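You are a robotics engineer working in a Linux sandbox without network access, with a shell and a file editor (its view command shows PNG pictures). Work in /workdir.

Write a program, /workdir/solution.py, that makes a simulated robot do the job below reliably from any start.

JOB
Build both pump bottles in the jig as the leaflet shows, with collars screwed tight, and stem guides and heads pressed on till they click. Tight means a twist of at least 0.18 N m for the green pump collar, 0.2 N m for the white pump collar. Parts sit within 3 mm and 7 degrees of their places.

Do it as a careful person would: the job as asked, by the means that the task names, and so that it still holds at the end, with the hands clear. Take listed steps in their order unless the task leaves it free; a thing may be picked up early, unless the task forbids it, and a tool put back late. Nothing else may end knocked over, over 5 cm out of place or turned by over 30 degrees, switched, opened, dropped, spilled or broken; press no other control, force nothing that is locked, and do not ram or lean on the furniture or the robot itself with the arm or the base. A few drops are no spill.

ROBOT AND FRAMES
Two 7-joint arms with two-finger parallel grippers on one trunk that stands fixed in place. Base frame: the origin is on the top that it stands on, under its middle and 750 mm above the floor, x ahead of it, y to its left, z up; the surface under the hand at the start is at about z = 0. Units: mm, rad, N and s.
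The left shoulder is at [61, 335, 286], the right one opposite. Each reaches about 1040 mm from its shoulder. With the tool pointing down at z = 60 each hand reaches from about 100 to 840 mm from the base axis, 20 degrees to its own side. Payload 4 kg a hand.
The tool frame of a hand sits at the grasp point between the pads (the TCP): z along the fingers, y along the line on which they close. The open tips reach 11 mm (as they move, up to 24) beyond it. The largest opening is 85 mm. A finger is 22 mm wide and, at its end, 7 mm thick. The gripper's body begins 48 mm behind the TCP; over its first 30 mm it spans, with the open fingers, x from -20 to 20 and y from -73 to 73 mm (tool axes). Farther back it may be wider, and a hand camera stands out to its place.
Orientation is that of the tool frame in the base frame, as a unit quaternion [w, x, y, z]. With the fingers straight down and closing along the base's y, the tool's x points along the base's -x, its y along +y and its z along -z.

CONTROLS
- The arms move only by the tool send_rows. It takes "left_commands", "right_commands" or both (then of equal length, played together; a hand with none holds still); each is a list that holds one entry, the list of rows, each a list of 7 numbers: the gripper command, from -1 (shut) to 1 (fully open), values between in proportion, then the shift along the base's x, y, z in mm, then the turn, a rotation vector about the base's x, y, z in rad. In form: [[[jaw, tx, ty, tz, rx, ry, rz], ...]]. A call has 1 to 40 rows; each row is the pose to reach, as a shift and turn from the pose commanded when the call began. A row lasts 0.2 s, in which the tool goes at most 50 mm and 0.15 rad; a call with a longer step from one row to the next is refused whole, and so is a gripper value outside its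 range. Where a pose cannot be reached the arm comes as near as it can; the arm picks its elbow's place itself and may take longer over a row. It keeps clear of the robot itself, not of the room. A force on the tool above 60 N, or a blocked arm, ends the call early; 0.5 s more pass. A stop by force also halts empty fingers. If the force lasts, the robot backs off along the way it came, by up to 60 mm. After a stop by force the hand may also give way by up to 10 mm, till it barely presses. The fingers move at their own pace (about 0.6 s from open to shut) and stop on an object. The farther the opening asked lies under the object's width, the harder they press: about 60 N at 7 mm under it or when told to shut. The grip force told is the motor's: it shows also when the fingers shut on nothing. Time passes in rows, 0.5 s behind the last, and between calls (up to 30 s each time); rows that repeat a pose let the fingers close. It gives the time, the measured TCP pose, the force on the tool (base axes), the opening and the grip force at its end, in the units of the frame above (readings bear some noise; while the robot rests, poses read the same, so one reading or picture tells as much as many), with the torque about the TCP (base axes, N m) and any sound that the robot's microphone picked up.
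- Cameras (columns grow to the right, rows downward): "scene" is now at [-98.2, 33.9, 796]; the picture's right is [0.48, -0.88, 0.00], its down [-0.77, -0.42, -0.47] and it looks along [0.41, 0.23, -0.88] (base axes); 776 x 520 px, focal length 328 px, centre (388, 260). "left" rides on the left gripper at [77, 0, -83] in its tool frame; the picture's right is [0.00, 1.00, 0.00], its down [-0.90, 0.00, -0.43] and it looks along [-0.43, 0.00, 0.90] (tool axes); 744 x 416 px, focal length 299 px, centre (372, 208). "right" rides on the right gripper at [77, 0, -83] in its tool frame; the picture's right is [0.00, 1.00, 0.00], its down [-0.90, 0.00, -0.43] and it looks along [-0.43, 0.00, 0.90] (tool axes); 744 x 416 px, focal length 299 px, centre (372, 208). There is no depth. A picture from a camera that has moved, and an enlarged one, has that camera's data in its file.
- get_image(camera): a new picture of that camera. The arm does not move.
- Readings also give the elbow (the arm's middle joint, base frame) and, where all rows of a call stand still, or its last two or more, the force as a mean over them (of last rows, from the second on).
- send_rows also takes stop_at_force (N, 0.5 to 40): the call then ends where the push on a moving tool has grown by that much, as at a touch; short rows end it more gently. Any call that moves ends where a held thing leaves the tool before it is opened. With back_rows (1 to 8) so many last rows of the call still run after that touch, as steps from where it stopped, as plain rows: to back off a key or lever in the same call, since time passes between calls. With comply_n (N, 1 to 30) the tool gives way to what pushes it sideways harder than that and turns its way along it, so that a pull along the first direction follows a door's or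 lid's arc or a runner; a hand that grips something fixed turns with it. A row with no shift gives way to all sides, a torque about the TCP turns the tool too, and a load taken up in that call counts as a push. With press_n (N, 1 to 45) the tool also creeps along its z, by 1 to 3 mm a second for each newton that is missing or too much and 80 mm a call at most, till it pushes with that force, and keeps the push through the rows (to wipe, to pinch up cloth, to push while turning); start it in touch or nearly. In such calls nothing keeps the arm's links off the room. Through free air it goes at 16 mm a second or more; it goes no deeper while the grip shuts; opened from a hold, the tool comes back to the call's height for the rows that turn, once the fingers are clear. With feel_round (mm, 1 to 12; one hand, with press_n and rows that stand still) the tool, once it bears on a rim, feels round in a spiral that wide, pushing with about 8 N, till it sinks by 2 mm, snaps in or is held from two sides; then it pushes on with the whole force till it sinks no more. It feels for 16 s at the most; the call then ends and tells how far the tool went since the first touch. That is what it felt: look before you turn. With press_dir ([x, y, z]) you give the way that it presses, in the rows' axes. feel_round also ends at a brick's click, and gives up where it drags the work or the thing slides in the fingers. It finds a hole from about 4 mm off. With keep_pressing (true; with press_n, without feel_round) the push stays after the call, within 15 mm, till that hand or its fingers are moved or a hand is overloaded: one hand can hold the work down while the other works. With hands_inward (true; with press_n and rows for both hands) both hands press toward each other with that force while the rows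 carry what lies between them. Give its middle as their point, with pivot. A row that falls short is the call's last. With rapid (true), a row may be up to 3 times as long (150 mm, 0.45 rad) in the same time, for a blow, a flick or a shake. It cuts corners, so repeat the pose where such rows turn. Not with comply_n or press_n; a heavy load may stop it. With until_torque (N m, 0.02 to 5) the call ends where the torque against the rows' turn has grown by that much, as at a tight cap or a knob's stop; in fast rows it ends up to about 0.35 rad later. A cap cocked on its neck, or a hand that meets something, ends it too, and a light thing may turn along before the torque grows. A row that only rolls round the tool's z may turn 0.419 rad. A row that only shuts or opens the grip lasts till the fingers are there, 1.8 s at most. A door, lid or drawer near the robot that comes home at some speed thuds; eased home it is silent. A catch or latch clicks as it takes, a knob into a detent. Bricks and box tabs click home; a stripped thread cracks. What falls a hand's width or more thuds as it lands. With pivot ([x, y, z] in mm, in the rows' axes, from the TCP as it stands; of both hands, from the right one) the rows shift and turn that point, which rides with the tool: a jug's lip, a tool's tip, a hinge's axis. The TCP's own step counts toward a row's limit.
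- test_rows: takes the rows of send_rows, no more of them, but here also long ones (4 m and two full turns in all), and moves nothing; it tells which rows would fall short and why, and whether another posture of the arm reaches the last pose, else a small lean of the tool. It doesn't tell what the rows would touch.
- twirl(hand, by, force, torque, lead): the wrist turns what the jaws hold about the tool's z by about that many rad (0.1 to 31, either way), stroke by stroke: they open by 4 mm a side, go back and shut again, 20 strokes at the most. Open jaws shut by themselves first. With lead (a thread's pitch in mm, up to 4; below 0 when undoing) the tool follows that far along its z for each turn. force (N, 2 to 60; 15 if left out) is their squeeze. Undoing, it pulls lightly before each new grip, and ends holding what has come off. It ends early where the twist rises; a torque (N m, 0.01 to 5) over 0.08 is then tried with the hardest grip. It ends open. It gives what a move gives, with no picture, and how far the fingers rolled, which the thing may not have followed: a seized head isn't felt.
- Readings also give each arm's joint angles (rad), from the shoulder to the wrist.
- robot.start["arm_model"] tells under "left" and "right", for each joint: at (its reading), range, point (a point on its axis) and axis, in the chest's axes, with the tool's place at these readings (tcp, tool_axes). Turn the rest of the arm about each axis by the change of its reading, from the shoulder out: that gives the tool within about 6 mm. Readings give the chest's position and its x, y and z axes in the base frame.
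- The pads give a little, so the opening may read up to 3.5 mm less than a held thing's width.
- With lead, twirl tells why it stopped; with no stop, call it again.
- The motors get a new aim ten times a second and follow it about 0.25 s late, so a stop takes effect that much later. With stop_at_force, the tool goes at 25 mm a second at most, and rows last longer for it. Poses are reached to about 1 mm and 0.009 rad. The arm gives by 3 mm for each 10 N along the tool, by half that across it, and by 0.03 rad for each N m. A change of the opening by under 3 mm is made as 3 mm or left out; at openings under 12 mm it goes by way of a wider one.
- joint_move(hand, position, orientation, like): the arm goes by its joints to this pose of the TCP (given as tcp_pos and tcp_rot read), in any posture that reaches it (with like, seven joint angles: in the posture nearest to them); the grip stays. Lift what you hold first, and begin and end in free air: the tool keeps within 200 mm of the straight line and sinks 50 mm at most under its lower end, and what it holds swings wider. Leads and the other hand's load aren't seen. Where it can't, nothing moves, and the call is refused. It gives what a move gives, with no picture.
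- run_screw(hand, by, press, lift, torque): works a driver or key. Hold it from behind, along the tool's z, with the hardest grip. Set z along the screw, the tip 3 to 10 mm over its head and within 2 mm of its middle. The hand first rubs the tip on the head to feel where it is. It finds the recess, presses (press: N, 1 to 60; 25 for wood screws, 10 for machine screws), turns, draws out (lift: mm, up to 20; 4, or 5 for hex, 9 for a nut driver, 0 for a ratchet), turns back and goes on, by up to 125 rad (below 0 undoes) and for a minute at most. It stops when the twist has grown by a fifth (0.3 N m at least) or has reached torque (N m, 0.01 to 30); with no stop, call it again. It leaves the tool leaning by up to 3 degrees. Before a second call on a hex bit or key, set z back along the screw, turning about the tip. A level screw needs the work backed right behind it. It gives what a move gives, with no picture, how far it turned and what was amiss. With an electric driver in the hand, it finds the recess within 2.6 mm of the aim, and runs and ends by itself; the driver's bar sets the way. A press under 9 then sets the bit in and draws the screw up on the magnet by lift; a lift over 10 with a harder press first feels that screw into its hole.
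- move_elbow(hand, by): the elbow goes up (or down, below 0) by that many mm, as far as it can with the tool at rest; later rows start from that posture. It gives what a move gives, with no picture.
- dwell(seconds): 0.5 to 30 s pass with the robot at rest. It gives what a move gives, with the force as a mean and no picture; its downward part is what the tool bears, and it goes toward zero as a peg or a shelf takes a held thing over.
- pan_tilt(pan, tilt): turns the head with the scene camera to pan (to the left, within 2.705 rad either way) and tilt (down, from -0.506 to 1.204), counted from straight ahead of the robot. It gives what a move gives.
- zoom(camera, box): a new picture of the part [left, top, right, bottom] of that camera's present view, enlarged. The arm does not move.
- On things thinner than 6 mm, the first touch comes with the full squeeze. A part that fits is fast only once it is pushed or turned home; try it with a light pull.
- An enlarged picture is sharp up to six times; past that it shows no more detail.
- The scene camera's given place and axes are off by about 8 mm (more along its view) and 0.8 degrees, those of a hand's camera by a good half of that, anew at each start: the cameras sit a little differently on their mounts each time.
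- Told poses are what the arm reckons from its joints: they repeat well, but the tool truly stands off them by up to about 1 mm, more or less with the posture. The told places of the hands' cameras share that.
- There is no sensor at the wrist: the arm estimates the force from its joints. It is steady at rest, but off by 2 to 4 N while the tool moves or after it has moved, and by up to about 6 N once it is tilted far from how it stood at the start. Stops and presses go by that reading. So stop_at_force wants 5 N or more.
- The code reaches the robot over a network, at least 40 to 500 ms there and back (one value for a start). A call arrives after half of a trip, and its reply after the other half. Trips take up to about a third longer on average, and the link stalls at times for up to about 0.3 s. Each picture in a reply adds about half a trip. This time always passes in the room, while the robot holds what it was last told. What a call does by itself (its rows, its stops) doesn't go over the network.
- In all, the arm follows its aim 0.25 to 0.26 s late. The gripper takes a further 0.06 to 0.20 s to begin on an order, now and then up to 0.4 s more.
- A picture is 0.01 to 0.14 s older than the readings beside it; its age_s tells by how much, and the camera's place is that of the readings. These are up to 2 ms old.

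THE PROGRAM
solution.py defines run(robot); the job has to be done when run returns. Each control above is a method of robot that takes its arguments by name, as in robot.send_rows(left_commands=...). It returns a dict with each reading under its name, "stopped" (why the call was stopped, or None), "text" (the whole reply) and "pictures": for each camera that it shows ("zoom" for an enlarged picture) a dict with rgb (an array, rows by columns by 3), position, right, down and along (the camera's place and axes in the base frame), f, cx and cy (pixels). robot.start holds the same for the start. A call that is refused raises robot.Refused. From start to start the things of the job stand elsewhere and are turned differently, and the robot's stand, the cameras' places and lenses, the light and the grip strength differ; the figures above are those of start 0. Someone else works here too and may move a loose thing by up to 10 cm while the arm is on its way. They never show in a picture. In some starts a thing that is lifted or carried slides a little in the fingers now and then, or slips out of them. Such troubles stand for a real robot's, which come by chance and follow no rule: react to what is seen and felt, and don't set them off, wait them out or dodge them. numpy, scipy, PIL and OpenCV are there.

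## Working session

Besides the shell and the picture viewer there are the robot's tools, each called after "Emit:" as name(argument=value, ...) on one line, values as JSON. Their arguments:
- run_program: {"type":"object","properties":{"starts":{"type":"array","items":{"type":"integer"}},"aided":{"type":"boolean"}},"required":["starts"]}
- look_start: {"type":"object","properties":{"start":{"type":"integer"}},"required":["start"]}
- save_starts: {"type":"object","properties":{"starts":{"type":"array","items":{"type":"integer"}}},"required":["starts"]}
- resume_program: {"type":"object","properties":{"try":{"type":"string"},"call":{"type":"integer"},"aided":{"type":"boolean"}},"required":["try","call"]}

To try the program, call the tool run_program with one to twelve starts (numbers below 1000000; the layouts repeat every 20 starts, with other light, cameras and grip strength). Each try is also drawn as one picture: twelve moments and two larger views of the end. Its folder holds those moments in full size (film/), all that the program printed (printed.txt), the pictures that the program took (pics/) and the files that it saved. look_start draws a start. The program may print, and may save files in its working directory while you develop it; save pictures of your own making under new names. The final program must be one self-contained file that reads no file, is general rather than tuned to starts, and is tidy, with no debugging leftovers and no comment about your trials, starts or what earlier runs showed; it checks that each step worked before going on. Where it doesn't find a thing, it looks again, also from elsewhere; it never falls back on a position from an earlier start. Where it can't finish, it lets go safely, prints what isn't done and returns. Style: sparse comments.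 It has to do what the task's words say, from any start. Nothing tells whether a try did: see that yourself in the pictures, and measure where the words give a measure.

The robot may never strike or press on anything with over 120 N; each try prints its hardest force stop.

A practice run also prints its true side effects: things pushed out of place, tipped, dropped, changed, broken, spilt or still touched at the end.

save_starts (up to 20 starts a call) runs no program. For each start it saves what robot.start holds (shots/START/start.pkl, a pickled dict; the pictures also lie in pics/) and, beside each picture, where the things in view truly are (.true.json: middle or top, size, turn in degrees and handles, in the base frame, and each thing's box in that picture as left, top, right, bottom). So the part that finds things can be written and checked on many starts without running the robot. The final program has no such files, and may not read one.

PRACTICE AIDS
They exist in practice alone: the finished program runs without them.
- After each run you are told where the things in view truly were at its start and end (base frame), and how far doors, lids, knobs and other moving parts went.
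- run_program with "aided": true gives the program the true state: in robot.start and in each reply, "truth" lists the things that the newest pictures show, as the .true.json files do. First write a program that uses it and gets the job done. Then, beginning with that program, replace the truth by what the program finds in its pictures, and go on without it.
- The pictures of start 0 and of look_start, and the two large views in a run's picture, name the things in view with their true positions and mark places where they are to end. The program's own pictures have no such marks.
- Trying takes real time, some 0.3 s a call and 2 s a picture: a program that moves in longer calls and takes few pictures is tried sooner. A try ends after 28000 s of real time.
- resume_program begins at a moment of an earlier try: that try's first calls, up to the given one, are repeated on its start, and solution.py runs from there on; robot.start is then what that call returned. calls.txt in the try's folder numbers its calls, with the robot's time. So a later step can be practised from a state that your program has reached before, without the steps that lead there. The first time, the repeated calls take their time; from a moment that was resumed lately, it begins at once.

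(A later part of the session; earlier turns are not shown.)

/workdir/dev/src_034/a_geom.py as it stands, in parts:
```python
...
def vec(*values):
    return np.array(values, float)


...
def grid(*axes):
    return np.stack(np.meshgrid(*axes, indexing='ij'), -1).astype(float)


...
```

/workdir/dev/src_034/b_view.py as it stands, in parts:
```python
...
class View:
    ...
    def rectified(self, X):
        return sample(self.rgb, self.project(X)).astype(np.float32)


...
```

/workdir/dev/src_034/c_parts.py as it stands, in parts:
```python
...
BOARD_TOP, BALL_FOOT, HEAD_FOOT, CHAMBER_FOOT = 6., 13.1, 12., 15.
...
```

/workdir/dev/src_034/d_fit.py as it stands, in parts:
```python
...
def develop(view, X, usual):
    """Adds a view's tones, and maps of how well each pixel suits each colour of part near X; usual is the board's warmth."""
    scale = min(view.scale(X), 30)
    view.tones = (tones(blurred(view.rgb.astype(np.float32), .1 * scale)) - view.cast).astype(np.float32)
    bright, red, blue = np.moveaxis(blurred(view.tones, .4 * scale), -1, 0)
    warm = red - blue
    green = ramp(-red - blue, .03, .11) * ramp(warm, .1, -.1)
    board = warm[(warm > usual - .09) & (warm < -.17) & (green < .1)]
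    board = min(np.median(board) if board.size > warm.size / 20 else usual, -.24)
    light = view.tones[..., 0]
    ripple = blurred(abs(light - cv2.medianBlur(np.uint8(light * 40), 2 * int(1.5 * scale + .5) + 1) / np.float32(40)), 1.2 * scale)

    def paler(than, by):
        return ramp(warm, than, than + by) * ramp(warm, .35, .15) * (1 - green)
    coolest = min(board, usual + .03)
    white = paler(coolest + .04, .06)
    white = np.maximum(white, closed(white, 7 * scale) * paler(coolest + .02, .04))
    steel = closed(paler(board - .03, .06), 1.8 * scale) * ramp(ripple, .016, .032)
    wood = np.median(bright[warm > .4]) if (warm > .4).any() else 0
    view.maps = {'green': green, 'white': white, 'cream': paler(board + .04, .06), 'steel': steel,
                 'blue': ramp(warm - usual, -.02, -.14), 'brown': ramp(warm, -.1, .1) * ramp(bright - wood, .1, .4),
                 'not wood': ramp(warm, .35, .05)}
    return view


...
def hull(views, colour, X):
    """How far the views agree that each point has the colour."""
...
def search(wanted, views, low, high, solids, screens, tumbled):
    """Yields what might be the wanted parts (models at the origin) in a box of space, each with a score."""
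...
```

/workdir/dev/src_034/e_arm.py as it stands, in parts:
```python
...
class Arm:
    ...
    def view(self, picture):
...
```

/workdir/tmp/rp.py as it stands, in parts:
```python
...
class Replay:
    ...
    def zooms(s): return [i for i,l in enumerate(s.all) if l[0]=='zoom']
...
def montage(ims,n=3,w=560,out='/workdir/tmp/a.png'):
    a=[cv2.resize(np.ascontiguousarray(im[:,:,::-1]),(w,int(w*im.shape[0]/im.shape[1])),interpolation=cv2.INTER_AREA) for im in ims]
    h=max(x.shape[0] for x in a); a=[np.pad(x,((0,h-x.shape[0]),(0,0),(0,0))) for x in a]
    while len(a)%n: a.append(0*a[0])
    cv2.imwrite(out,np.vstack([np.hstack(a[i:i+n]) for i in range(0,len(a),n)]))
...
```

```bash
cd /workdir && sed -n 1,300p src/h_job.py
```

```text
# ---------------------------------------------------------------- moving parts about

LANDMARKS = {BOTTLE: [SOCKET], CHAMBER: [BOTTLE], BALL: [CHAMBER], SPRING: [CHAMBER], PISTON: [CHAMBER],
             COLLAR: [CHAMBER, PISTON], GUIDE: [PISTON, COLLAR], HEAD: [PISTON, GUIDE]}
OFFSETS = grid(*[np.arange(-28, 29) * .25] * 2, [0]).reshape(-1, 3)
PUSHES = 10, 17, 24, 31, 38, 45, 45
TIGHT = .32
ATTEMPTS, PATIENCE = 7, 2


class Hopeless(Exception):
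    """The job cannot be finished."""


class Handler(Bench):
    attempt, upset = 0, False

    def go(self, arm, p, R, u):
        if not arm.travel(p, R, u, self.solids(arm)):
            raise Trouble(f'the {arm.side} arm finds no free way')

    def study(self, arm, parts, margin):
        X = np.concatenate([part.points() for part in parts])
        view = arm.look(np.concatenate([X + margin * way for way in CIRCLE[::12]]))
        return develop(view, parts[0].middle(), self.warmth)

    def carrier(self):
        return next((arm for arm in self.arms if arm.held), None)

    def rise(self, arm):
        """Goes straight up till the fingers and what they hold are above everything."""
        low = arm.holding().lowest() if arm.held else arm.p[2] + lowest(arm.R, finger_points(arm.gap))
        if low < self.ceiling() - 1:
            arm.line(arm.p + (self.ceiling() - low) * UP, step=30.)

    def options(self, part, slants, goal, near=()):
        """The ways to take a part and bring it to a goal; either end of a lying spring may come first."""
        ways = [part] + [part.flipped()] * bool(part.kind is SPRING and lean(part.R[:, 2]) > 1)
        solids = self.solids(None, [part]), self.solids(None, [part, *near])
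        for arm in self.arms:
            for way in ways:
                for plan in plans(arm, way, part.kind.hold, slants, goal, self.ceiling(), *solids):
                    plan.cost += .6 * (not self.other(arm).parked())
                    yield plan

    def ways_in(self, part, pump):
        """Plans that bring a part straight into a pump; one that is pressed or screwed on has to be gripped square."""
        slants = part.kind.hold.slants
        if slants is SQUARE and lean(part.R[:, 2]) > .1:
            return []
        return list(self.options(part, slants, into_pump(part.kind, pump.axis, self.spout_axes), pump.parts.values()))

    def ways_round(self, part, pump):
        """Plans that take a fallen part by its heel, so that the other hand can have its top."""
        solids = self.solids(None, [part])
        for arm, heel in product(self.arms, part.kind.heels if lean(part.R[:, 2]) > 1.1 else ()):
            for plan in plans(arm, part, heel, heel.slants, held_out(self.other(arm)), self.ceiling(), solids, solids):
                plan.cost += 4 + norm(SHOULDER[self.other(arm).side][:2] - pump.axis) / 300 + 2 * part.kind.heels.index(heel)
                yield plan

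    def take(self, options):
        """Picks a part up by the cheapest of the plans; returns the arm."""
        plan = min(options, key=lambda plan: plan.cost)
        arm, part, kind = plan.arm, plan.part, plan.part.kind
        self.make_way(arm)
        arm.failed.append(plan.start[1])
        arm.grip(plan.opening)
        self.go(arm, *plan.start)
        views = [self.study(arm, [part], 20)]
        p, R = part.foot + part.R @ plan.grip[0], part.R @ plan.grip[1]
        hover = p - HOVER * R[:, 2]
        arm.move(vec(*hover[:2], arm.p[2]), R)
        arm.move(hover)
        views.append(self.study(arm, [part], 12))
        listed, screens = self.at_place(part)[0], self.screens(self.at_place(part))
        seen = refined(part, views, screens)
        note('take', part, arm.side, 'cost %.1f slant %.2f' % (plan.cost, lean(-plan.grip[1][:, 2])), plan.opening, seen.foot, difference(seen, part), round(rating(seen, views, screens), 2))  #dbg
        plain = max(rating(seen, views, screens), (kind is not SPRING) * sharpness(seen, views, screens).mean() - .35)
        if plain < (.2 if self.suspicion(part) else .42):
            arm.failed.pop()
            self.forget(part)
            raise Trouble(f'the {part} is not where it was')
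        wrong_way = kind in self.fallen and kind in (COLLAR, GUIDE) and upside_down(seen, views[-1])
        listed.foot, listed.R = (seen.flipped().foot, seen.flipped().R) if wrong_way else (seen.foot, seen.R)
        if wrong_way:
            raise Trouble(f'the {part} stands on its other end')
        p, R = seen.foot + seen.R @ plan.grip[0], seen.R @ plan.grip[1]
        if finger_room(p[None], R[None], [plan.opening], self.solids(None, [listed])) < -1.5:
            raise Trouble(f'the {part} has to be taken another way')
        self.reach(arm, p, R, part)
        arm.clasp(seen, plan.hold)
        self.forget(seen, arm.holds())
        self.fallen.add(kind)
        arm.holding()
        arm.line(arm.p + 25 * UP, step=6.)
        self.rise(arm)
        arm.holding()
        return arm

    def reach(self, arm, p, R, part):
        """Brings the open fingers round a part, the last stretch by feel."""
        arm.move(p - 32 * R[:, 2], R)
        if arm.touch(p, 3.) and norm(arm.p - p) > 2:
            raise Trouble(f'the fingers met something on their way to the {part}')

    def hand_over(self, giver, pump):
        """Passes a part that is held by its heel to the other hand; returns that arm."""
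        taker, kind = self.other(giver), giver.held.kind
        self.make_way(giver)
        options = list(handovers(giver, taker, into_pump(kind, pump.axis, self.spout_axes), self.ceiling(),
                                 self.solids(), self.solids(None, pump.parts.values())))
        if not options:
            raise Trouble(f'the {giver.held} cannot be passed to the other hand')
        cost, offer, start, grip = min(options, key=lambda option: option[0])
        note('hand over', giver.held, giver.side, round(cost, 1), offer[0], offer[1][:, 2], start[1][:, 2], grip[0])  #dbg
        self.go(giver, *offer)
        taker.grip(kind.width + 13)
        self.go(taker, *start)
        part = giver.holding()
        try:
            self.reach(taker, part.foot + part.R @ grip[0], part.R @ grip[1], part)
            taker.clasp(part, kind.hold)
            note('   forces', giver.read('ft_force'), taker.read('ft_force'), giver.gap)  #dbg
        finally:
            empty, hold = (giver, giver.hold) if taker.holds() else (taker, kind.hold)
            empty.held = None
            empty.grip(hold.width + 13)
            empty.line(empty.p - APART * empty.R[:, 2], step=20.)
        taker.holding()
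        return taker

    def bring(self, arm, goals, near=()):
        """Carries the held part to where the camera overlooks the first goal it can reach; returns how it is to be put there."""
        for goal in goals:
            way = placing(arm, arm.held.kind, arm.grasp(), goal, self.ceiling(), self.solids(None, near), arm.joints())
            if way:
                self.make_way(arm)
                self.go(arm, *way.start)
                return way
        raise Trouble(f'the {arm.held} cannot be put down with this grip')

    def examine(self, arm, marks):
        """A picture of the marks and of any held part, whose place in the hand it measures."""
        if not arm.held:
            return self.study(arm, marks, 7)
        view = self.study(arm, marks + [arm.holding()], 7)
        p, R = view.hand
        part = in_hand(arm.held.carried(p, R), view)
        arm.held = part.carried(-R.T @ p, R.T)
        view.screens += part.screens()
        return view

    def set_down(self, arm):
        """Puts the held part on a free spot of the table."""
        spots = self.free_spots(arm.p)
        way = self.bring(arm, [onto_table(arm.held.kind, *spots, slants) for slants in (None, LYING, LEANING)])
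        self.examine(arm, [])
        p, R = arm.pose_for(way.foot, way.axes)
        arm.move(vec(*p[:2], arm.p[2]), R)
        arm.move(p + 30 * UP)
        arm.touch(p - 4 * UP, 2.)
        note('   set down', arm.held, arm.holding().foot, way.foot, way.axes[:, 2])  #dbg
        if arm.holding().foot[2] > way.foot[2] + 8:
            self.fittings.setdefault('unknown', []).append(Rod(arm.holding().middle() * vec(1, 1, 0), arm.holding().foot, 20))
            raise Trouble(f'something lies under the {arm.held}')
        part = arm.release()
        part.foot[2] -= part.lowest()
        self.last_seen[part.kind] = part.middle()
        if lean(way.axes[:, 2]) < .05:
            self.loose.append(part)
        self.rise(arm)

    def shove(self, options):
        """Pushes a part along the table by the cheapest of the plans, and looks where it has gone."""
        cost, arm, part, start, p, length = min(options, key=lambda option: option[0])
        note('shove', part, cost, arm.side, start[1][:, 1:].T)  #dbg
        self.make_way(arm)
        arm.failed.append(start[1])
        arm.grip(0)
        self.go(arm, *start)
        way = start[1][:, 1]
        if arm.touch(p, 5.) and norm(arm.p - p) > 3:
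            raise Trouble(f'the fingers met something on their way to the {part}')
        arm.touch(arm.p + length * way, 5.)
        self.forget(part, True)
        self.last_seen[part.kind] += arm.p - p
        self.fallen.add(part.kind)
        arm.line(arm.p - 8 * way)
        self.rise(arm)
        self.hunt(part.kind)

    def promising(self, options):
        """Whether there is a plan to try; a tight one is not tried again and again."""
        return any(plan.cost < 12 or self.attempt % 3 < 2 for plan in options)

    def rearrange(self, parts):
        """Moves one of the parts to open ground, pushing it if it cannot be gripped; returns whether there was a way."""
        options = [plan for part in parts for plan in self.options(part, ANY, onto_table(part.kind, *self.free_spots(part.foot)))]
        if self.promising(options):
            self.set_down(self.take(options))
            return True
        options = [option for part in parts for arm in self.arms for option in shoves(arm, part, self.ceiling(), self.solids(None, [part]))]
        if options:
            self.shove(options)
        return bool(options)

    def part_arms(self):
        """Where both arms are out, parks the one that can go first."""
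        for arm in self.arms:
            if not (self.left.parked() or self.right.parked()):
                with suppress(Trouble):
                    self.make_way(arm)

    def recover(self):
        """Gets both hands into free air, and notes where a part was lost."""
        for arm in sorted(self.arms, key=lambda arm: -arm.p[2]):
            arm.call('dwell', seconds=.5)
            arm.resync()
            if arm.held and not arm.holds():
                self.last_seen[arm.held.kind], arm.held = arm.p, None
            if not arm.held and arm.read('grasp_force') > 4:
                arm.ease()
                arm.grip(min(arm.gap + 14, 85))
            self.rise(arm)
        self.part_arms()
        self.upset = False

    def persist(self, step, *arguments, attempts=ATTEMPTS):
        """Repeats a step till it works, getting the hands clear in between; returns whether it did."""
        for arm in self.arms:
            arm.failed = []
        self.jig_checked = False
        for attempt in range(attempts):
            self.attempt = attempt
            try:
                if self.upset:
                    self.recover()
                step(*arguments)
                return True
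            except (Trouble, self.robot.Refused, ValueError, cv2.error) as trouble:
                print(trouble)
                note('TROUBLE', '' if isinstance(trouble, Trouble) else traceback.format_exc())  #dbg
                self.upset = True
        return False


# ---------------------------------------------------------------- the job

class Job(Handler):

    def sight(self, arm, pump, kinds):
        """Measures where the pump's axis is, stepping aside if the hand hides it."""
        marks, screens = [pump.parts[kind] for kind in kinds], self.screens(pump.parts.values())
        views = [self.examine(arm, marks)]

        def hidden():
            return sum(len(mark.outline(view, screens)[0]) for mark in marks for view in views) < 45
        if hidden():
            p, sides = arm.p, arm.p + np.outer([70, -70], arm.R[:, 1])
            cost = arm.paths(np.stack([[p, p], sides]), np.stack([arm.R] * 2), arm.gap, self.solids(arm))[1]
            for side in sides[cheapest(cost + sides[:, :2].sum(1) / 500, 1)]:
                arm.move(side)
                views.append(self.examine(arm, marks))
                arm.move(p)
        shift, score = level_shift(marks, views, screens, 5, .02)
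        note('   sight', shift, round(score, 2), pump.axis + shift[:2], [sum(len(mark.outline(view, screens)[0]) for mark in marks) for view in views])  #dbg
        if hidden() or (score < .5 and self.jig_checked):
            return
        if score < .5:
            self.jig_doubted = True
            raise Trouble(f'the {marks[0]} is not where it was')
        pump.shift(shift * (.4 if BOTTLE in kinds else 1))

    def feel_in(self, arm, pump, axes, pecks):
        """Lowers the held part into the pump; where it lands on an edge, it tries the likeliest other places."""
        kind, axis = arm.held.kind, vec(*pump.axis, 0)
        rest = rest_height(kind, *arm.grasp())

        def lower():
            arm.touch(arm.p + (rest - 2.5 * (rest == kind.rest) - arm.holding().foot[2]) * UP, 1.2)
            return arm.holding().foot[2] < rest + 2.5
        arm.move(*arm.pose_for(axis + (self.ceiling() - 10) * UP, axes))
        likely = (1 + (norm(OFFSETS) ** 2 + (OFFSETS @ arm.R[:, 1]) ** 2) / 2) ** -2
        errors, height = [np.zeros(3)], kind.entry
        for peck in range(pecks):
            aim = OFFSETS[likely.argmax()] - np.mean(errors, 0)
            arm.move(*arm.pose_for(axis + aim + height * UP, axes))
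            entered, part = lower(), arm.holding()
            landed, height = (part.middle() - axis) * vec(1, 1, 0), min(part.foot[2] + 3, kind.entry + 3)
            note('   felt', aim[:2], landed[:2], round(part.foot[2], 1), arm.read('ft_force'))  #dbg
            if not entered and kind in (CHAMBER, COLLAR):
                arm.wobble(axis + landed + NECK * UP)
                note('   wobbled', arm.holding().foot - axis, arm.read('ft_force'))  #dbg
                sunk = arm.holding().foot[2]
                entered = sunk < rest + 2.5 or (sunk < part.foot[2] - 3 and lower())
                if not entered and kind is CHAMBER and sunk < (60 if peck >= PATIENCE else 50):
                    entered = self.let_drop(arm)
                if not entered:
                    arm.line(arm.p + (height - arm.holding().foot[2]) * UP, step=10.)
            if entered and (kind not in (GUIDE, HEAD) or self.press_on(arm, pump)):
```

```bash
cd /workdir && sed -n 301,600p src/h_job.py
```

```text
                return True
            likely = likely * (1 - .9 * np.exp(-.5 * (norm(OFFSETS - landed) / (.5 + .15 * norm(landed))) ** 2))
            errors.append(landed - aim)
        return False

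    def let_drop(self, arm):
        """Lets go of a chamber that has caught in the neck, and takes it again unless it falls home; returns whether it did."""
        part = arm.release()
        if part.foot[2] > CHAMBER.seat + 12:
            arm.clasp(part, CHAMBER.hold)
        if not arm.holds():
            arm.held = None
        note('   let drop', part.foot, not arm.held)  #dbg
        return not arm.held

    def press_on(self, arm, pump):
        """Presses the held part on, with a fresh grip if it has slid; returns False for a head that has missed its stem."""
        for _ in range(2):
            clicked, missed = self.press(arm)
            if clicked or missed:
                return clicked
            part = arm.release()
            part.foot = vec(*pump.axis, part.kind.rest)
            arm.line(vec(*arm.p[:2], part.foot[2] + arm.grip_height))
            arm.clasp(part, arm.hold)
        raise Trouble(f'the {arm.held} does not click')

    def press(self, arm):
        """Pushes harder and harder; returns whether it clicked, and whether it stood on an edge."""
        start = aim = arm.read('tcp_pos')
        outward, last = unit((aim - SHOULDER[arm.side]) * vec(1, 1, 0)), 4

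        def push(force):
            nonlocal last
            back = (aim - arm.read('tcp_pos')) * vec(1, 1, 0) - .06 * (force - last) * outward
            rows, last = np.outer(np.minimum(np.arange(1, 9) / 4, 1), np.r_[back, 0, 0, 0]), force
            text = arm.rows(rows, press_n=force, press_dir=[0, 0, -1], keep_pressing=True)['text']
            note('   press', force, arm.read('tcp_pos') - start, round(arm.holding().foot[2], 1), arm.read('ft_force'))  #dbg
            return 'snap' in text or 'click' in text
        for force in PUSHES:
            clicked = push(force)
            missed = arm.held.kind is HEAD and force > 15 and start[2] - arm.read('tcp_pos')[2] < 1 and not clicked
            if clicked or missed:
                break
        aim = arm.read('tcp_pos')
        for force in [last / 2] * (last > 20) + [3]:
            clicked |= push(force)
        return clicked, missed

    def put_in(self, arm, pump):
        kind = arm.held.kind
        way = self.bring(arm, [into_pump(kind, pump.axis, self.spout_axes)], pump.parts.values())
        for pecks in (7, 20):
            self.sight(arm, pump, LANDMARKS[kind])
            if self.feel_in(arm, pump, way.axes, pecks):
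                break
            self.rise(arm)
            arm.move(*way.start[:2])
        else:
            raise Trouble(f'the {arm.held} does not go in')
        if arm.held:
            arm.release()
        self.last_seen[kind], part = vec(*pump.axis, 0), pump.fitted(kind, self.spout_axes)
        if kind in (BALL, SPRING):
            sure = self.look_down(arm, pump, kind)
        else:
            sure = 1 if kind in (GUIDE, HEAD) else self.seated(pump, part, self.look_over(arm, part, way))
        if sure < .62:
            raise Trouble(f'the {part} has not stayed in its place')
        pump.parts[kind] = part
        self.fallen.discard(kind)
        if kind is HEAD:
            self.aim_spout(arm, pump, way)
        self.rise(arm)

    def look_over(self, arm, part, way):
        """Pictures from two places of a part that was just let go."""
        arm.move(arm.p + (max(self.ceiling(), part.at(part.kind.height)[2] + 18) + 30 - arm.p[2]) * UP)
        views = [self.study(arm, [part], 8)]
        arm.move(way.start[0] + max(arm.p[2] - way.start[0][2], 0) * UP, way.start[1])
        return views + [self.study(arm, [part], 8)]

    def seated(self, pump, part, views):
        """From 0 to 1, how plainly the views show a part upright in its place."""
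        seen, score = relocated(part, views, self.screens(pump.parts.values()))
        rim = seen.at(part.kind.height) + (part.kind.mouth + .5) * CIRCLE
        filled = np.mean([sample(view.maps[part.colour], view.project(rim)) for view in views])
        note('   check', part, difference(seen, part), round(score, 2), 'fill', round(filled, 2))  #dbg
        score *= 1 if part.kind is BOTTLE else ramp(filled, .2, .55)
        height, tilt = (6, .2) if part.kind is COLLAR else (4.5, .1)
        return score * (abs(seen.foot[2] - part.foot[2]) < height and lean(seen.R[:, 2]) < tilt)

    def look_down(self, arm, pump, kind):
        """Looks down the chamber; returns from 0 to 1 how plainly it holds the ball or the spring."""
        self.rise(arm)
        chamber = pump.parts[CHAMBER]
        try:
            self.make_way(arm)
            arm.vantage(vec(*pump.axis, MOUTH), 190, UP, ALL_ROUND, self.solids(arm), [0])
        except Trouble:
            arm = self.other(arm)
            self.make_way(arm)
            arm.vantage(vec(*pump.axis, MOUTH), 190, UP, ALL_ROUND, self.solids(arm), [0])
        view = self.study(arm, [chamber], 8)
        shine = glint(kind, view, pump.axis + level_shift([chamber], [view], (), 3)[0][:2])
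        note('   bore', kind.name, round(shine, 2))  #dbg
        return ramp(shine, .35, .85) if kind is BALL else ramp(shine, .2, .47)

    def turned_up_in(self, pump, kind):
        """Whether a part that went missing over the pump is in its place after all."""
        if kind in (GUIDE, HEAD) or not self.missing(kind) or norm(self.last_seen.get(kind, UP)[:2] - pump.axis) > 60:
            return False
        part, arm = pump.fitted(kind, self.spout_axes), self.arms[int(pump is self.pumps[1])]
        if kind in (BALL, SPRING):
            return self.look_down(arm, pump, kind) > .62
        return self.seated(pump, part, self.views_of(arm, part.middle(), (50, 50))) > .6

    def aim_spout(self, arm, pump, way):
        """Turns a head that has clicked on till its spout points along the jig."""
        head, p, R = pump.parts[HEAD], arm.p, arm.R
        for _ in range(3):
            seen, score = relocated(head, self.look_over(arm, head, way), self.screens(pump.parts.values()))
            note('   spout', difference(seen, head), round(score, 2))  #dbg
            error = difference(seen, head)[5]
            if abs(error) < .05 or score < .55:
                return
            arm.move(vec(*p[:2], arm.p[2]), about(2, error) @ R)
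            arm.touch(p, 3.)
            arm.grip(HEAD.width - 4)
            arm.line(arm.p, R)
            arm.grip(HEAD.width + 10)

    def fetch(self, kind, pump):
        """Picks up a suitable part, setting it down first where it cannot be gripped as it lies; returns the arm."""
        for _ in range(4):
            self.hunt(kind)
            parts = [part for part in self.loose if str(part) == str(pump.model(kind))]
            if not parts:
                raise Hopeless(f'the {pump.model(kind)} cannot be found')
            options = [plan for part in parts for plan in (*self.ways_in(part, pump), *self.ways_round(part, pump))]
            if self.promising(options) or not self.rearrange(parts):
                if options:
                    return self.take(options)
                break
        self.forget(parts[0])
        raise Trouble(f'the {parts[0]} cannot be gripped')

    def install(self, kind, pump):
        arm = self.carrier()
        if kind in pump.parts:
            return
        self.follow_jig(self.other(arm) if arm else self.left)
        if arm and (self.attempt % 2 == 0 or arm.held.kind is not kind):
            self.set_down(arm)
        elif not arm and self.attempt and self.turned_up_in(pump, kind):
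            pump.parts[kind] = pump.fitted(kind, self.spout_axes)
            return
        arm = self.carrier() or self.fetch(kind, pump)
        self.put_in(self.hand_over(arm, pump) if arm.hold in kind.heels else arm, pump)

    def crowded(self, part):
        """Whether a part would be hard to take once the pumps beside it have been built up to its step."""
        step, later = ORDER.index(part.kind), copy.copy(self)
        later.loose = [other for other in self.loose if ORDER.index(other.kind) >= step]
        later.pumps = [Pump(pump.glass, pump.trim, socket) for pump, socket in zip(self.pumps, self.sockets)]
        for pump in later.pumps:
            pump.parts.update({kind: pump.fitted(kind, self.spout_axes) for kind in ORDER[:step + 1]})
        own = [pump for pump in later.pumps if str(pump.model(part.kind)) == str(part)][-1]
        del own.parts[part.kind]
        return not any(plan.cost < 7 for plan in later.ways_in(part, own))

    def tidy(self):
        """Looks for the parts not found yet, and moves those that lie too near the jig to open ground."""
        if self.carrier():
            self.set_down(self.carrier())
        for kind in ORDER:
            self.hunt(kind, 2)
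        for kind in ORDER[3:]:
            for _ in range(3):
                near = [part for part in self.loose if part.kind is kind and norm(self.sockets - part.middle()).min() < 130]
                if not self.rearrange([part for part in near if self.crowded(part)]):
                    break

    def twists(self, arm):
        """The torque against a clockwise turn, as the turning and as the holding hand feel it."""
        return vec(arm.read('wrist_torque')[2], -self.other(arm).read('wrist_torque')[2])

    def screw(self, pump):
        """Screws a collar tight with one hand while the other holds the bottle."""
        self.follow_jig(self.left)
        solids = self.solids(None, pump.parts.values())
        options = [option for arm in self.arms for option in screwings(arm, self.other(arm), pump.axis, self.ceiling(), solids)]
        if not options:
            raise Hopeless(f'the {pump.glass} bottle cannot be held')
        cost, holder, over, hold, first, length = min(options, key=lambda option: option[0])
        note('screw plan', round(cost, 1), holder.side, -over[1][:, 2], over[2], -first[1][:, 2], first[2], round(length, 2))  #dbg
        arm, collar = self.other(holder), pump.parts[COLLAR]
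        self.make_way(holder)
        holder.failed.append(over[1])
        arm.failed.append(first[1])
        holder.grip(85)
        self.go(holder, *over)
        if holder.touch(hold, 5.):
            raise Trouble(f'the hand met something on its way to the {pump.glass} bottle')
        holder.grip(BELLY.width - 8.5)
        note('   hold', holder.gap, holder.read('grasp_force'), holder.read('ft_force'))  #dbg
        arm.grip(COLLAR_GAP)
        self.go(arm, *first)
        self.sight(arm, pump, [PISTON, COLLAR])
        arm.move(vec(*wrench_place(pump.axis, 0, first[1])[:2], arm.p[2]))
        self.wind(arm, pump, first[1], length)
        arm.move(*first[:2])
        holder.grip(85)
        self.make_way(holder)
        holder.move(over[0])
        pump.tight = True

    def wind(self, arm, pump, start, length):
        """Turns the collar stroke by stroke till the hand feels it tight."""
        rolls = np.linspace(0, length, int(length / .13) + 2)
        R, collar, squeeze = about(2, -rolls) @ start, pump.parts[COLLAR], 4.
        for _ in range(int(20 / length) + 4):
            path = wrench_place(pump.axis, collar.foot[2], R) - np.outer(rolls, PITCH / (2 * np.pi) * UP)
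            arm.line(path[0], R[0], 8.)
            if pump.twist > TIGHT:
                return
            arm.grip(COLLAR.width - squeeze)
            if abs(arm.gap - COLLAR.width) > 3.5:
                raise Trouble(f'the {collar} is not between the fingers')
            before = arm.measured()[1]
            reply = arm.rows(np.c_[path - path[0], -np.outer(rolls, UP)][1:], press_n=7, press_dir=[0, 0, -1], until_torque=.3)
            rolled = -rotvec(arm.measured()[1] @ before.T)[2]
            pump.turned += rolled
            collar.foot[2] = max(COLLAR.rest - pump.turned * PITCH / (2 * np.pi), COLLAR.seat)
            note('   stroke', round(rolled, 2), round(pump.turned, 2), arm.read('tcp_pos') - path[0], arm.gap, arm.read('grasp_force'), arm.read('ft_force'), bool(reply['stopped']))  #dbg
            trying = pump.turned > (7 if reply['stopped'] else 12)
            if trying:
                arm.rows(np.outer(np.arange(1, 6) / 5, [0, 0, 0, 0, 0, -.15]))
                twists = self.twists(arm)
            arm.ease()
            arm.grip(COLLAR_GAP)
            if trying:
                pump.twist = min(twists - self.twists(arm))
                note('   twist', twists - self.twists(arm), round(pump.twist, 2))  #dbg
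                squeeze = min(squeeze + (pump.turned > 9.5), 10)
        raise Trouble(f'the {collar} does not come tight')

    def build(self):
        if not self.persist(self.explore, attempts=3):
            raise Hopeless('the work cannot be made out')
        self.persist(self.tidy, attempts=3)
        for kind in ORDER:
            for pump in self.pumps:
                if not self.persist(self.install, kind, pump):
                    raise Hopeless(f'the {pump.model(kind)} will not go into the {pump.glass} pump')
                if kind is COLLAR and not self.persist(self.screw, pump, attempts=4):
                    raise Hopeless(f'the {pump.trim} collar cannot be screwed tight')

    def withdraw(self):
        """Puts down what is still held and takes both hands away."""
        if self.carrier():
            self.set_down(self.carrier())
        self.part_arms()
        for arm in self.arms:
            arm.park(self.solids(arm))


def run(robot):
    job = Job(robot)
    try:
        job.build()
        print('Both pumps are built.')
    except Hopeless as reason:
        print(f'Stopped: {reason}.')
        for pump in job.pumps:
            undone = [kind.name for kind in ORDER if kind not in pump.parts] + ['tightening the collar'] * (not pump.tight)
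            print(f"Not done on the {pump.glass} bottle: {', '.join(undone) or 'nothing'}.")
        job.upset = True
    job.persist(job.withdraw, attempts=3)
```

```bash
cd /workdir && grep -n "board\|ball\|strays\|warmth\|found" runs/034_start402/out.txt | cut -c1-220 | head -60; cat tmp/rp.py tmp/sv.py tmp/v1.py
```

```text
6:[19 51s] board [340.12  61.63] 220.0 125.0 0.0
7:[19 51s] found green collar [372.12  25.26   6.  ] [-0.  0.  1.] 0.99
8:[19 51s] found green guide [421.11  39.33   5.99] [-0. -0.  1.] 0.99
9:[19 51s] found piston [451.29 -23.81   0.01] [ 0. -0.  1.] 0.97
10:[19 51s] found green head [354.05 -19.72  -0.01] [0. 0. 1.] 0.95
11:[19 51s] found white head [452.15  85.16  12.01] [ 0. -0.  1.] 0.91
12:[19 51s] found white guide [304.02  96.12   6.  ] [ 0. -0.  1.] 0.89
13:[19 51s] found white collar [370.36 126.36   4.96] [-0.01  0.3   0.95] 0.86
14:[19 51s] found piston [332.1   25.13   6.02] [ 0. -0.  1.] 0.84
15:[19 51s] found spring [234.23 -14.46  -0.49] [-0.  0.  1.] 0.93
16:[19 51s] found spring [239.75 129.77   6.8 ] [-0.01  1.    0.  ] 0.73
22:[38 123s] board [340.32 436.61] 227.86791599369946 119.9988098338093 169.04593334677242
23:[38 123s] found chamber [414.14 403.19  15.  ] [-0. -0.  1.] 0.9
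24:[38 123s] found chamber [426.96 471.88  15.01] [-0. -0.  1.] 0.89
25:[38 123s] found blue bottle [232.42 429.07   6.06] [ 0. -0.  1.] 0.87
26:[38 123s] found brown bottle [376.02 510.47   6.05] [-0. -0.  1.] 0.86
27:[47 171s] board [346.38  61.86] 232.0 125.0 0.0
28:[55 196s] board [346.38  61.86] 232.0 125.0 0.0
29:[55 196s] strays [(array([172.1 , 204.51,  -0.  ]), np.float32(0.21)), (array([377.46, 194.1 ,  -0.  ]), np.float32(0.19)), (array([485.9 , 191.11,  -0.  ]), np.float32(0.19)), (array([309.5, 206.1,  32. ]), np.float3
55:[155 394s] board [346.38  61.36] 232.0 126.0 0.0
56:[163 420s] board [346.38  61.86] 232.0 125.0 0.0
57:[163 420s] strays [(array([485.98, 191.31,  -0.  ]), np.float32(0.2)), (array([172.22, 204.57,  -0.  ]), np.float32(0.17)), (array([155.33, 204.06,  -0.  ]), np.float32(0.12)), (array([378.27, 193.82,  -0.  ]), np.flo
58:[173 450s] board [ 81.88 329.86] 93.0 49.0 90.0
59:[173 450s] strays [(array([245.88, 199.31,  32.  ]), np.float32(0.15)), (array([214.77, 321.7 ,  -0.  ]), np.float32(0.15)), (array([483.15, 388.49,  -0.  ]), np.float32(0.15)), (array([242.88, 347.36,  -0.  ]), np.fl
60:[183 476s] board [346.38  61.86] 232.0 125.0 0.0
61:[183 476s] board [9.38 0.36] 102.0 84.0 90.0
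62:[183 476s] strays [(array([170.53, 206.57,  -0.  ]), np.float32(0.26)), (array([248.1 , 189.28,  32.  ]), np.float32(0.2)), (array([377.43, 195.83,  -0.  ]), np.float32(0.18)), (array([153.87, 205.31,  -0.  ]), np.flo
63:[191 492s] board [346.88  61.86] 231.0 127.0 0.0
64:[191 492s] strays [(array([305.37, 220.88,  32.  ]), np.float32(0.3)), (array([487.88, 193.23,  -0.  ]), np.float32(0.19)), (array([380.7 , 196.53,  -0.  ]), np.float32(0.15)), (array([285.44, 170.36,  32.  ]), np.flo
65:[199 511s] board [346.38  58.86] 232.0 121.0 0.0
66:[199 511s] strays [(array([ 300.53, -216.1 ,    0.  ]), np.float32(0.29)), (array([ 254.76, -210.91,   -0.  ]), np.float32(0.2)), (array([ 235.12, -196.71,   -0.  ]), np.float32(0.17)), (array([ 292.94, -207.58,   -0.
67:[208 536s] board [347.31 451.97] 220.43457479775046 152.18612385972583 168.6900683037948
68:[208 536s] strays [(array([155.67, 459.36,  -0.  ]), np.float32(0.19)), (array([362.51, 569.55,  -0.  ]), np.float32(0.15)), (array([345.94, 580.8 ,  -0.  ]), np.float32(0.14)), (array([230.76, 477.49,  -0.  ]), np.fl
69:[216 558s] board [316.98 434.89] 170.2644568429306 109.53819511581443 171.1932090207891
70:[216 558s] board [ 56.88 330.86] 97.0 93.0 180.0
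71:[216 558s] board [-77.12 305.86] 349.0 51.0 90.0
72:[216 558s] strays [(array([230.29, 476.  ,  -0.  ]), np.float32(0.24)), (array([206.8 , 479.74,  -0.  ]), np.float32(0.19)), (array([223.59, 450.72,  -0.  ]), np.float32(0.12)), (array([152.75, 459.84,  -0.  ]), np.fl
73:[226 586s] board [-30.  -97.5] 417.0 160.0 90.0
74:[226 586s] strays [(array([ -55., -130.,   -0.]), np.float32(0.29)), (array([  92.98, -269.91,   -0.  ]), np.float32(0.27)), (array([   7.27, -222.  ,   -0.  ]), np.float32(0.2)), (array([  -1.49, -198.  ,   -0.  ]), 
75:Stopped: the ball cannot be found.
76:Not done on the blue bottle: ball, spring, piston, collar, guide, head, tightening the collar.
77:Not done on the brown bottle: ball, spring, piston, collar, guide, head, tightening the collar.
"""replay helpers: from tmp.rp import *"""
import pickle,glob,os,sys,time,re
import numpy as np, cv2
np.set_printoptions(precision=2,suppress=True,linewidth=220)
def note(*a): print(*a)
for _f in sorted(glob.glob('/workdir/src/?_*.py')): exec(compile(open(_f).read(),_f,'exec'))
def folder(r): return r if os.path.isdir(r) else sorted(glob.glob('/workdir/runs/'+r+'*'))[-1]
class End(Exception): pass
class Replay:
    class Refused(Exception): pass
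    def __init__(s,run):
        s.dir=folder(run); s.all=pickle.load(open(s.dir+'/log.pkl','rb')); s.log=[0]
        s.files={}
        for f in glob.glob(s.dir+'/pics/*.png'):
            n,c=os.path.basename(f)[:-4].split('_'); s.files[int(n),c]=f
        s.order=sorted(k for k in s.files if k[0]>0)
        mine=[(i,c) for i,l in enumerate(s.all) if i and not isinstance(l[2],str) for c in l[2]['pictures']]
        s.map=dict(zip(mine,s.order)); s.start=s.reply(0)
    def reply(s,i):
        r=dict(s.all[i][2]); r['pictures']={c:dict(p,rgb=cv2.imread(s.files[s.map[i,c] if i else (0,c)])[:,:,::-1].copy()) for c,p in r['pictures'].items()}
        return r
    def __getattr__(s,name):
        def g(**k):
            i=len(s.log)
            if i>=len(s.all) or s.all[i][0]!=name: raise End(f'{i} {name} {k}')
            s.log.append(0)
            if isinstance(s.all[i][2],str): raise s.Refused(s.all[i][2])
            return s.reply(i)
        return g
    def state(s,i): return next(l[2] for l in s.all[i::-1] if not isinstance(l[2],str) and 'left_tcp_pos' in l[2])
    def zooms(s): return [i for i,l in enumerate(s.all) if l[0]=='zoom']
    def view(s,i):
        r=s.reply(i); h=s.all[i][1]['camera']
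        if 'arms' not in s.__dict__:
            s.arms={k:Arm(s,k,dict(s.start)) for k in SHOULDER}
            F=[[vec(*map(float,x.split())) for x in m] for m in re.findall(r'fit \[(.*?)\] \[(.*?)\] \[(.*?)\]',open(s.dir+'/out.txt').read())]
            if '/023_' in s.dir and os.path.exists('/workdir/tmp/cal.pkl'):
                c=pickle.load(open('/workdir/tmp/cal.pkl','rb'))[s.dir[-3:]]; F=[(c[k][0][:,:2],c[k][1],c[k][2]*vec(0,1,1)) for k in ('right','left')]
            for k,f in zip(('right','left'),F): s.arms[k].correction,s.arms[k].cast=f[1:]; s.sockets=np.c_[f[0].reshape(2,2),[32,32]]
        a=s.arms[h]; a.readings=s.state(i); v=a.view(r['pictures']['zoom']); v.side=h; v.truth=r.get('truth'); v.index=i; v.state=a.readings
        return v
def montage(ims,n=3,w=560,out='/workdir/tmp/a.png'):
    a=[cv2.resize(np.ascontiguousarray(im[:,:,::-1]),(w,int(w*im.shape[0]/im.shape[1])),interpolation=cv2.INTER_AREA) for im in ims]
    h=max(x.shape[0] for x in a); a=[np.pad(x,((0,h-x.shape[0]),(0,0),(0,0))) for x in a]
    while len(a)%n: a.append(0*a[0])
    cv2.imwrite(out,np.vstack([np.hstack(a[i:i+n]) for i in range(0,len(a),n)]))
def dots(im,uv,c=(255,0,0),r=1):
    for p in np.reshape(uv,(-1,2)):
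        if np.isfinite(p).all() and abs(p).max()<5000: cv2.circle(im,(int(round(p[0]*8)),int(round(p[1]*8))),r*8,c,-1,cv2.LINE_AA,3)

def truth(r):
    T={}
    for l in r.all:
        if not isinstance(l[2],str):
            for t in l[2].get('truth') or []: T[t['name'],tuple(t['centre'])]=t
    return list(T.values())
KINDS={'bottle':BOTTLE,'chamber':CHAMBER,'ball':BALL,'spring':SPRING,'piston':PISTON,'collar':COLLAR,'guide':GUIDE,'head':HEAD}
def true_parts(T):
    out=[]
    for t in T:
        n=t['name']; k=[v for a,v in KINDS.items() if n.endswith(a)]
        if not k or n.startswith('green pump head') or t['centre'][0]>600: continue
        k=k[0]; c=next((c for c in('green','white','blue','brown') if c in n),{'spring':'steel','ball':'steel','piston':'cream','chamber':'cream'}.get(k.name))
        R=about(2,np.radians(t['yaw'] or 0))@about(0,np.radians(t['tilt'] or 0))
        f=vec(*t['centre'])-R[:,2]*k.height/2-(12.5*R[:,0]*-1 if k is HEAD else 0)
        p=Part(k,c,f,R); p.t=t; out.append(p)
    return out
def draw(view,parts,c=(255,0,0),up=1):
    im=cv2.resize(view.rgb,None,fx=up,fy=up,interpolation=cv2.INTER_CUBIC)
    for p in parts: dots(im,(p.outline(view)[1]+.5)*up-.5,c,1)
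    return im
def crop(im,view,X,half,up=1):
    u=(view.project(X)+.5)*up; h=half*view.scale(X)*up
    return cv2.warpAffine(im,np.array([[150/h,0,150-u[0]*150/h],[0,150/h,150-u[1]*150/h]]),(300,300),flags=cv2.INTER_AREA)
OLD={'left':vec(-1.3,4.5,-.6,-.1,.68,.64),'right':vec(.22,1.23,-5.09,.16,-1.42,.35)}
def old_views(run):
    out=[]; st=pickle.load(open('/workdir/shots/19/start.pkl','rb'))
    class Rb: start=st; log=[0]
    for l in pickle.load(open(folder(run)+'/log.pkl','rb')):
        if l['cam']=='scene': continue
        a=Arm(Rb,l['cam'],dict(st)); a.correction=OLD[l['cam']]; a.readings=l['state']; a.cast=vec(0,.03,-.09)
        v=a.view(l['pic']); v.tag=l['tag']; v.truth=l['truth']; v.side=l['cam']; v.state=l['state']; out.append(v)
    return out
# python3 -m tmp.sv RUN... : survey of recorded views against truth
from tmp.rp import *
import tmp.rp as m
from tmp.sim import Dry
m.note=lambda *a:None
def surveyed(run):
    r=Replay(run); z=r.zooms(); r.view(z[0]); s=int(run.split('start')[1])
    d=Dry(s%20); d.start=r.start; d.s=dict(r.start); j=Bench(d); j.find_jig(); j.set_jig(r.sockets)
    j.pumps=[Pump(g,t,k) for (g,t),k in zip(COLOURS,j.sockets)]
    fits=[int(x) for x in re.findall(r'\[(\d+) \d+s\] fit',open(r.dir+'/out.txt').read())]
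    Z=[[i for i in z if i>=f][:4] for f in fits] if '/023_' not in r.dir else [z[4:8],z[12:16]]
    j.views_of=lambda arm,c,h:[develop(r.view(i),c,j.warmth) for i in Z[arm is j.left]]
    j.survey(j.jig+SMALL_PARTS,ORDER[2:]); j.survey(j.jig+TALL_PARTS,ORDER[:2])
    return r,j
def centre(f): return f.at(f.kind.height/2)+(12.5*f.R[:,0] if f.kind is HEAD else 0)
if __name__=='__main__':
  for run in sys.argv[1:]:
    t=time.time(); r,j=surveyed(run); out=[]; s=int(run.split('start')[1])
    first={}
    for l in r.all[:40]:
        if not isinstance(l[2],str):
            for x in l[2].get('truth') or []: first[x['name'],tuple(x['centre'])]=x
    for p in true_parts(first.values()):
        c=[f for f in j.loose if str(f)==str(p)]
        if not c: out.append(f'MISSING {p}'); continue
        f=min(c,key=lambda f:norm(centre(f)-p.t['centre'])); d=centre(f)-p.t['centre']; a=np.degrees(lean(f.R[:,2]))
        if norm(d[:2])>2.2 or abs(d[2])>.9 or abs(min(a,180-a)-min(p.t['tilt'],180-p.t['tilt']))>1 or 0<f.score<.6: out.append(f"{f} {norm(d[:2]):.1f},{d[2]:.1f} {a:.0f}/{p.t['tilt']} {f.score:.2f}")
    print(run,len(j.loose),f'{time.time()-t:.0f}s',' | '.join(out),flush=True)
    pickle.dump(dict(loose=[(p.kind.name,p.colour,p.foot,p.R,p.bare) for p in j.loose],fit={k:[(type(x).__name__,x.__dict__) for x in v] for k,v in j.fittings.items()},sockets=j.sockets),open(f'tmp/scene{s}.pkl','wb'))
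from tmp.rp import *
ims=[]
for a in sys.argv[1:]:
    run,i=a.split(':'); r=Replay(run); i=max(z for z in r.zooms() if z<=int(i)); v=r.view(i); im=v.rgb.copy()
    cv2.putText(im,'%s %d'%(run[-3:],i),(5,22),0,.7,(255,0,0),2); ims.append(im)
montage(ims,2 if len(ims)<5 else 3,640 if len(ims)<5 else 500)
```

```bash
cd /workdir && cat > tmp/b20.py <<'E'
from tmp.rp import *
r=Replay('034_start402'); z=r.zooms(); print(z)
V=[develop(r.view(i),vec(370,60,15),-.27) for i in z[4:8]]
span=np.arange(-250,250,1.)
X=grid(370+span,60+span,[BOARD_TOP])[:,:,0]
h=hull(V,'not wood',X)
ims=[v.rgb for v in V]+[np.uint8(np.repeat(h[...,None],3,2)*255)]+[np.uint8(V[0].rectified(X))]
montage(ims,3,560)
E
python3 -m tmp.b20; grep -h "board \[" runs/03[2-4]_start*/out.txt | awk '{print}' | grep -v "^$" | python3 -c "
import sys,re
L=[]
for l in sys.stdin:
    m=re.search(r'board \[(.*?)\] (\S+) (\S+) (\S+)',l); c=list(map(float,m[1].split()))
    if l.startswith('[19 ') or l.startswith('[20 ') or l.startswith('[21 '): L.append((round(float(m[2])),round(float(m[3])),round(float(m[4]))))
print(sorted(L))"
```

```text
[3, 5, 8, 10, 12, 14, 16, 18, 21, 24, 27, 29, 31, 33, 35, 37, 40, 42, 44, 46, 48, 50, 52, 54, 57, 60, 67, 74, 76, 80, 83, 91, 97, 99, 102, 105, 112, 119, 121, 124, 127, 134, 143, 145, 148, 150, 152, 154, 156, 158, 160, 162, 165, 167, 170, 172, 175, 177, 179, 182, 184, 186, 188, 190, 192, 194, 196, 198, 201, 203, 205, 207, 209, 211, 213, 215, 218, 220, 222, 225]
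[(220, 125, 0), (242, 125, 0), (243, 124, 180), (243, 125, 0), (243, 125, 0), (243, 125, 0), (243, 125, 1), (243, 125, 179), (243, 126, 179), (243, 127, 0), (243, 127, 5), (244, 124, 3), (244, 124, 176), (244, 125, 179), (244, 126, 0), (244, 127, 0), (244, 127, 0), (244, 127, 0), (244, 128, 0), (244, 129, 0), (245, 125, 0), (245, 125, 176), (245, 125, 176), (245, 126, 180), (245, 127, 0), (245, 128, 179), (245, 129, 0), (246, 126, 180)]
```

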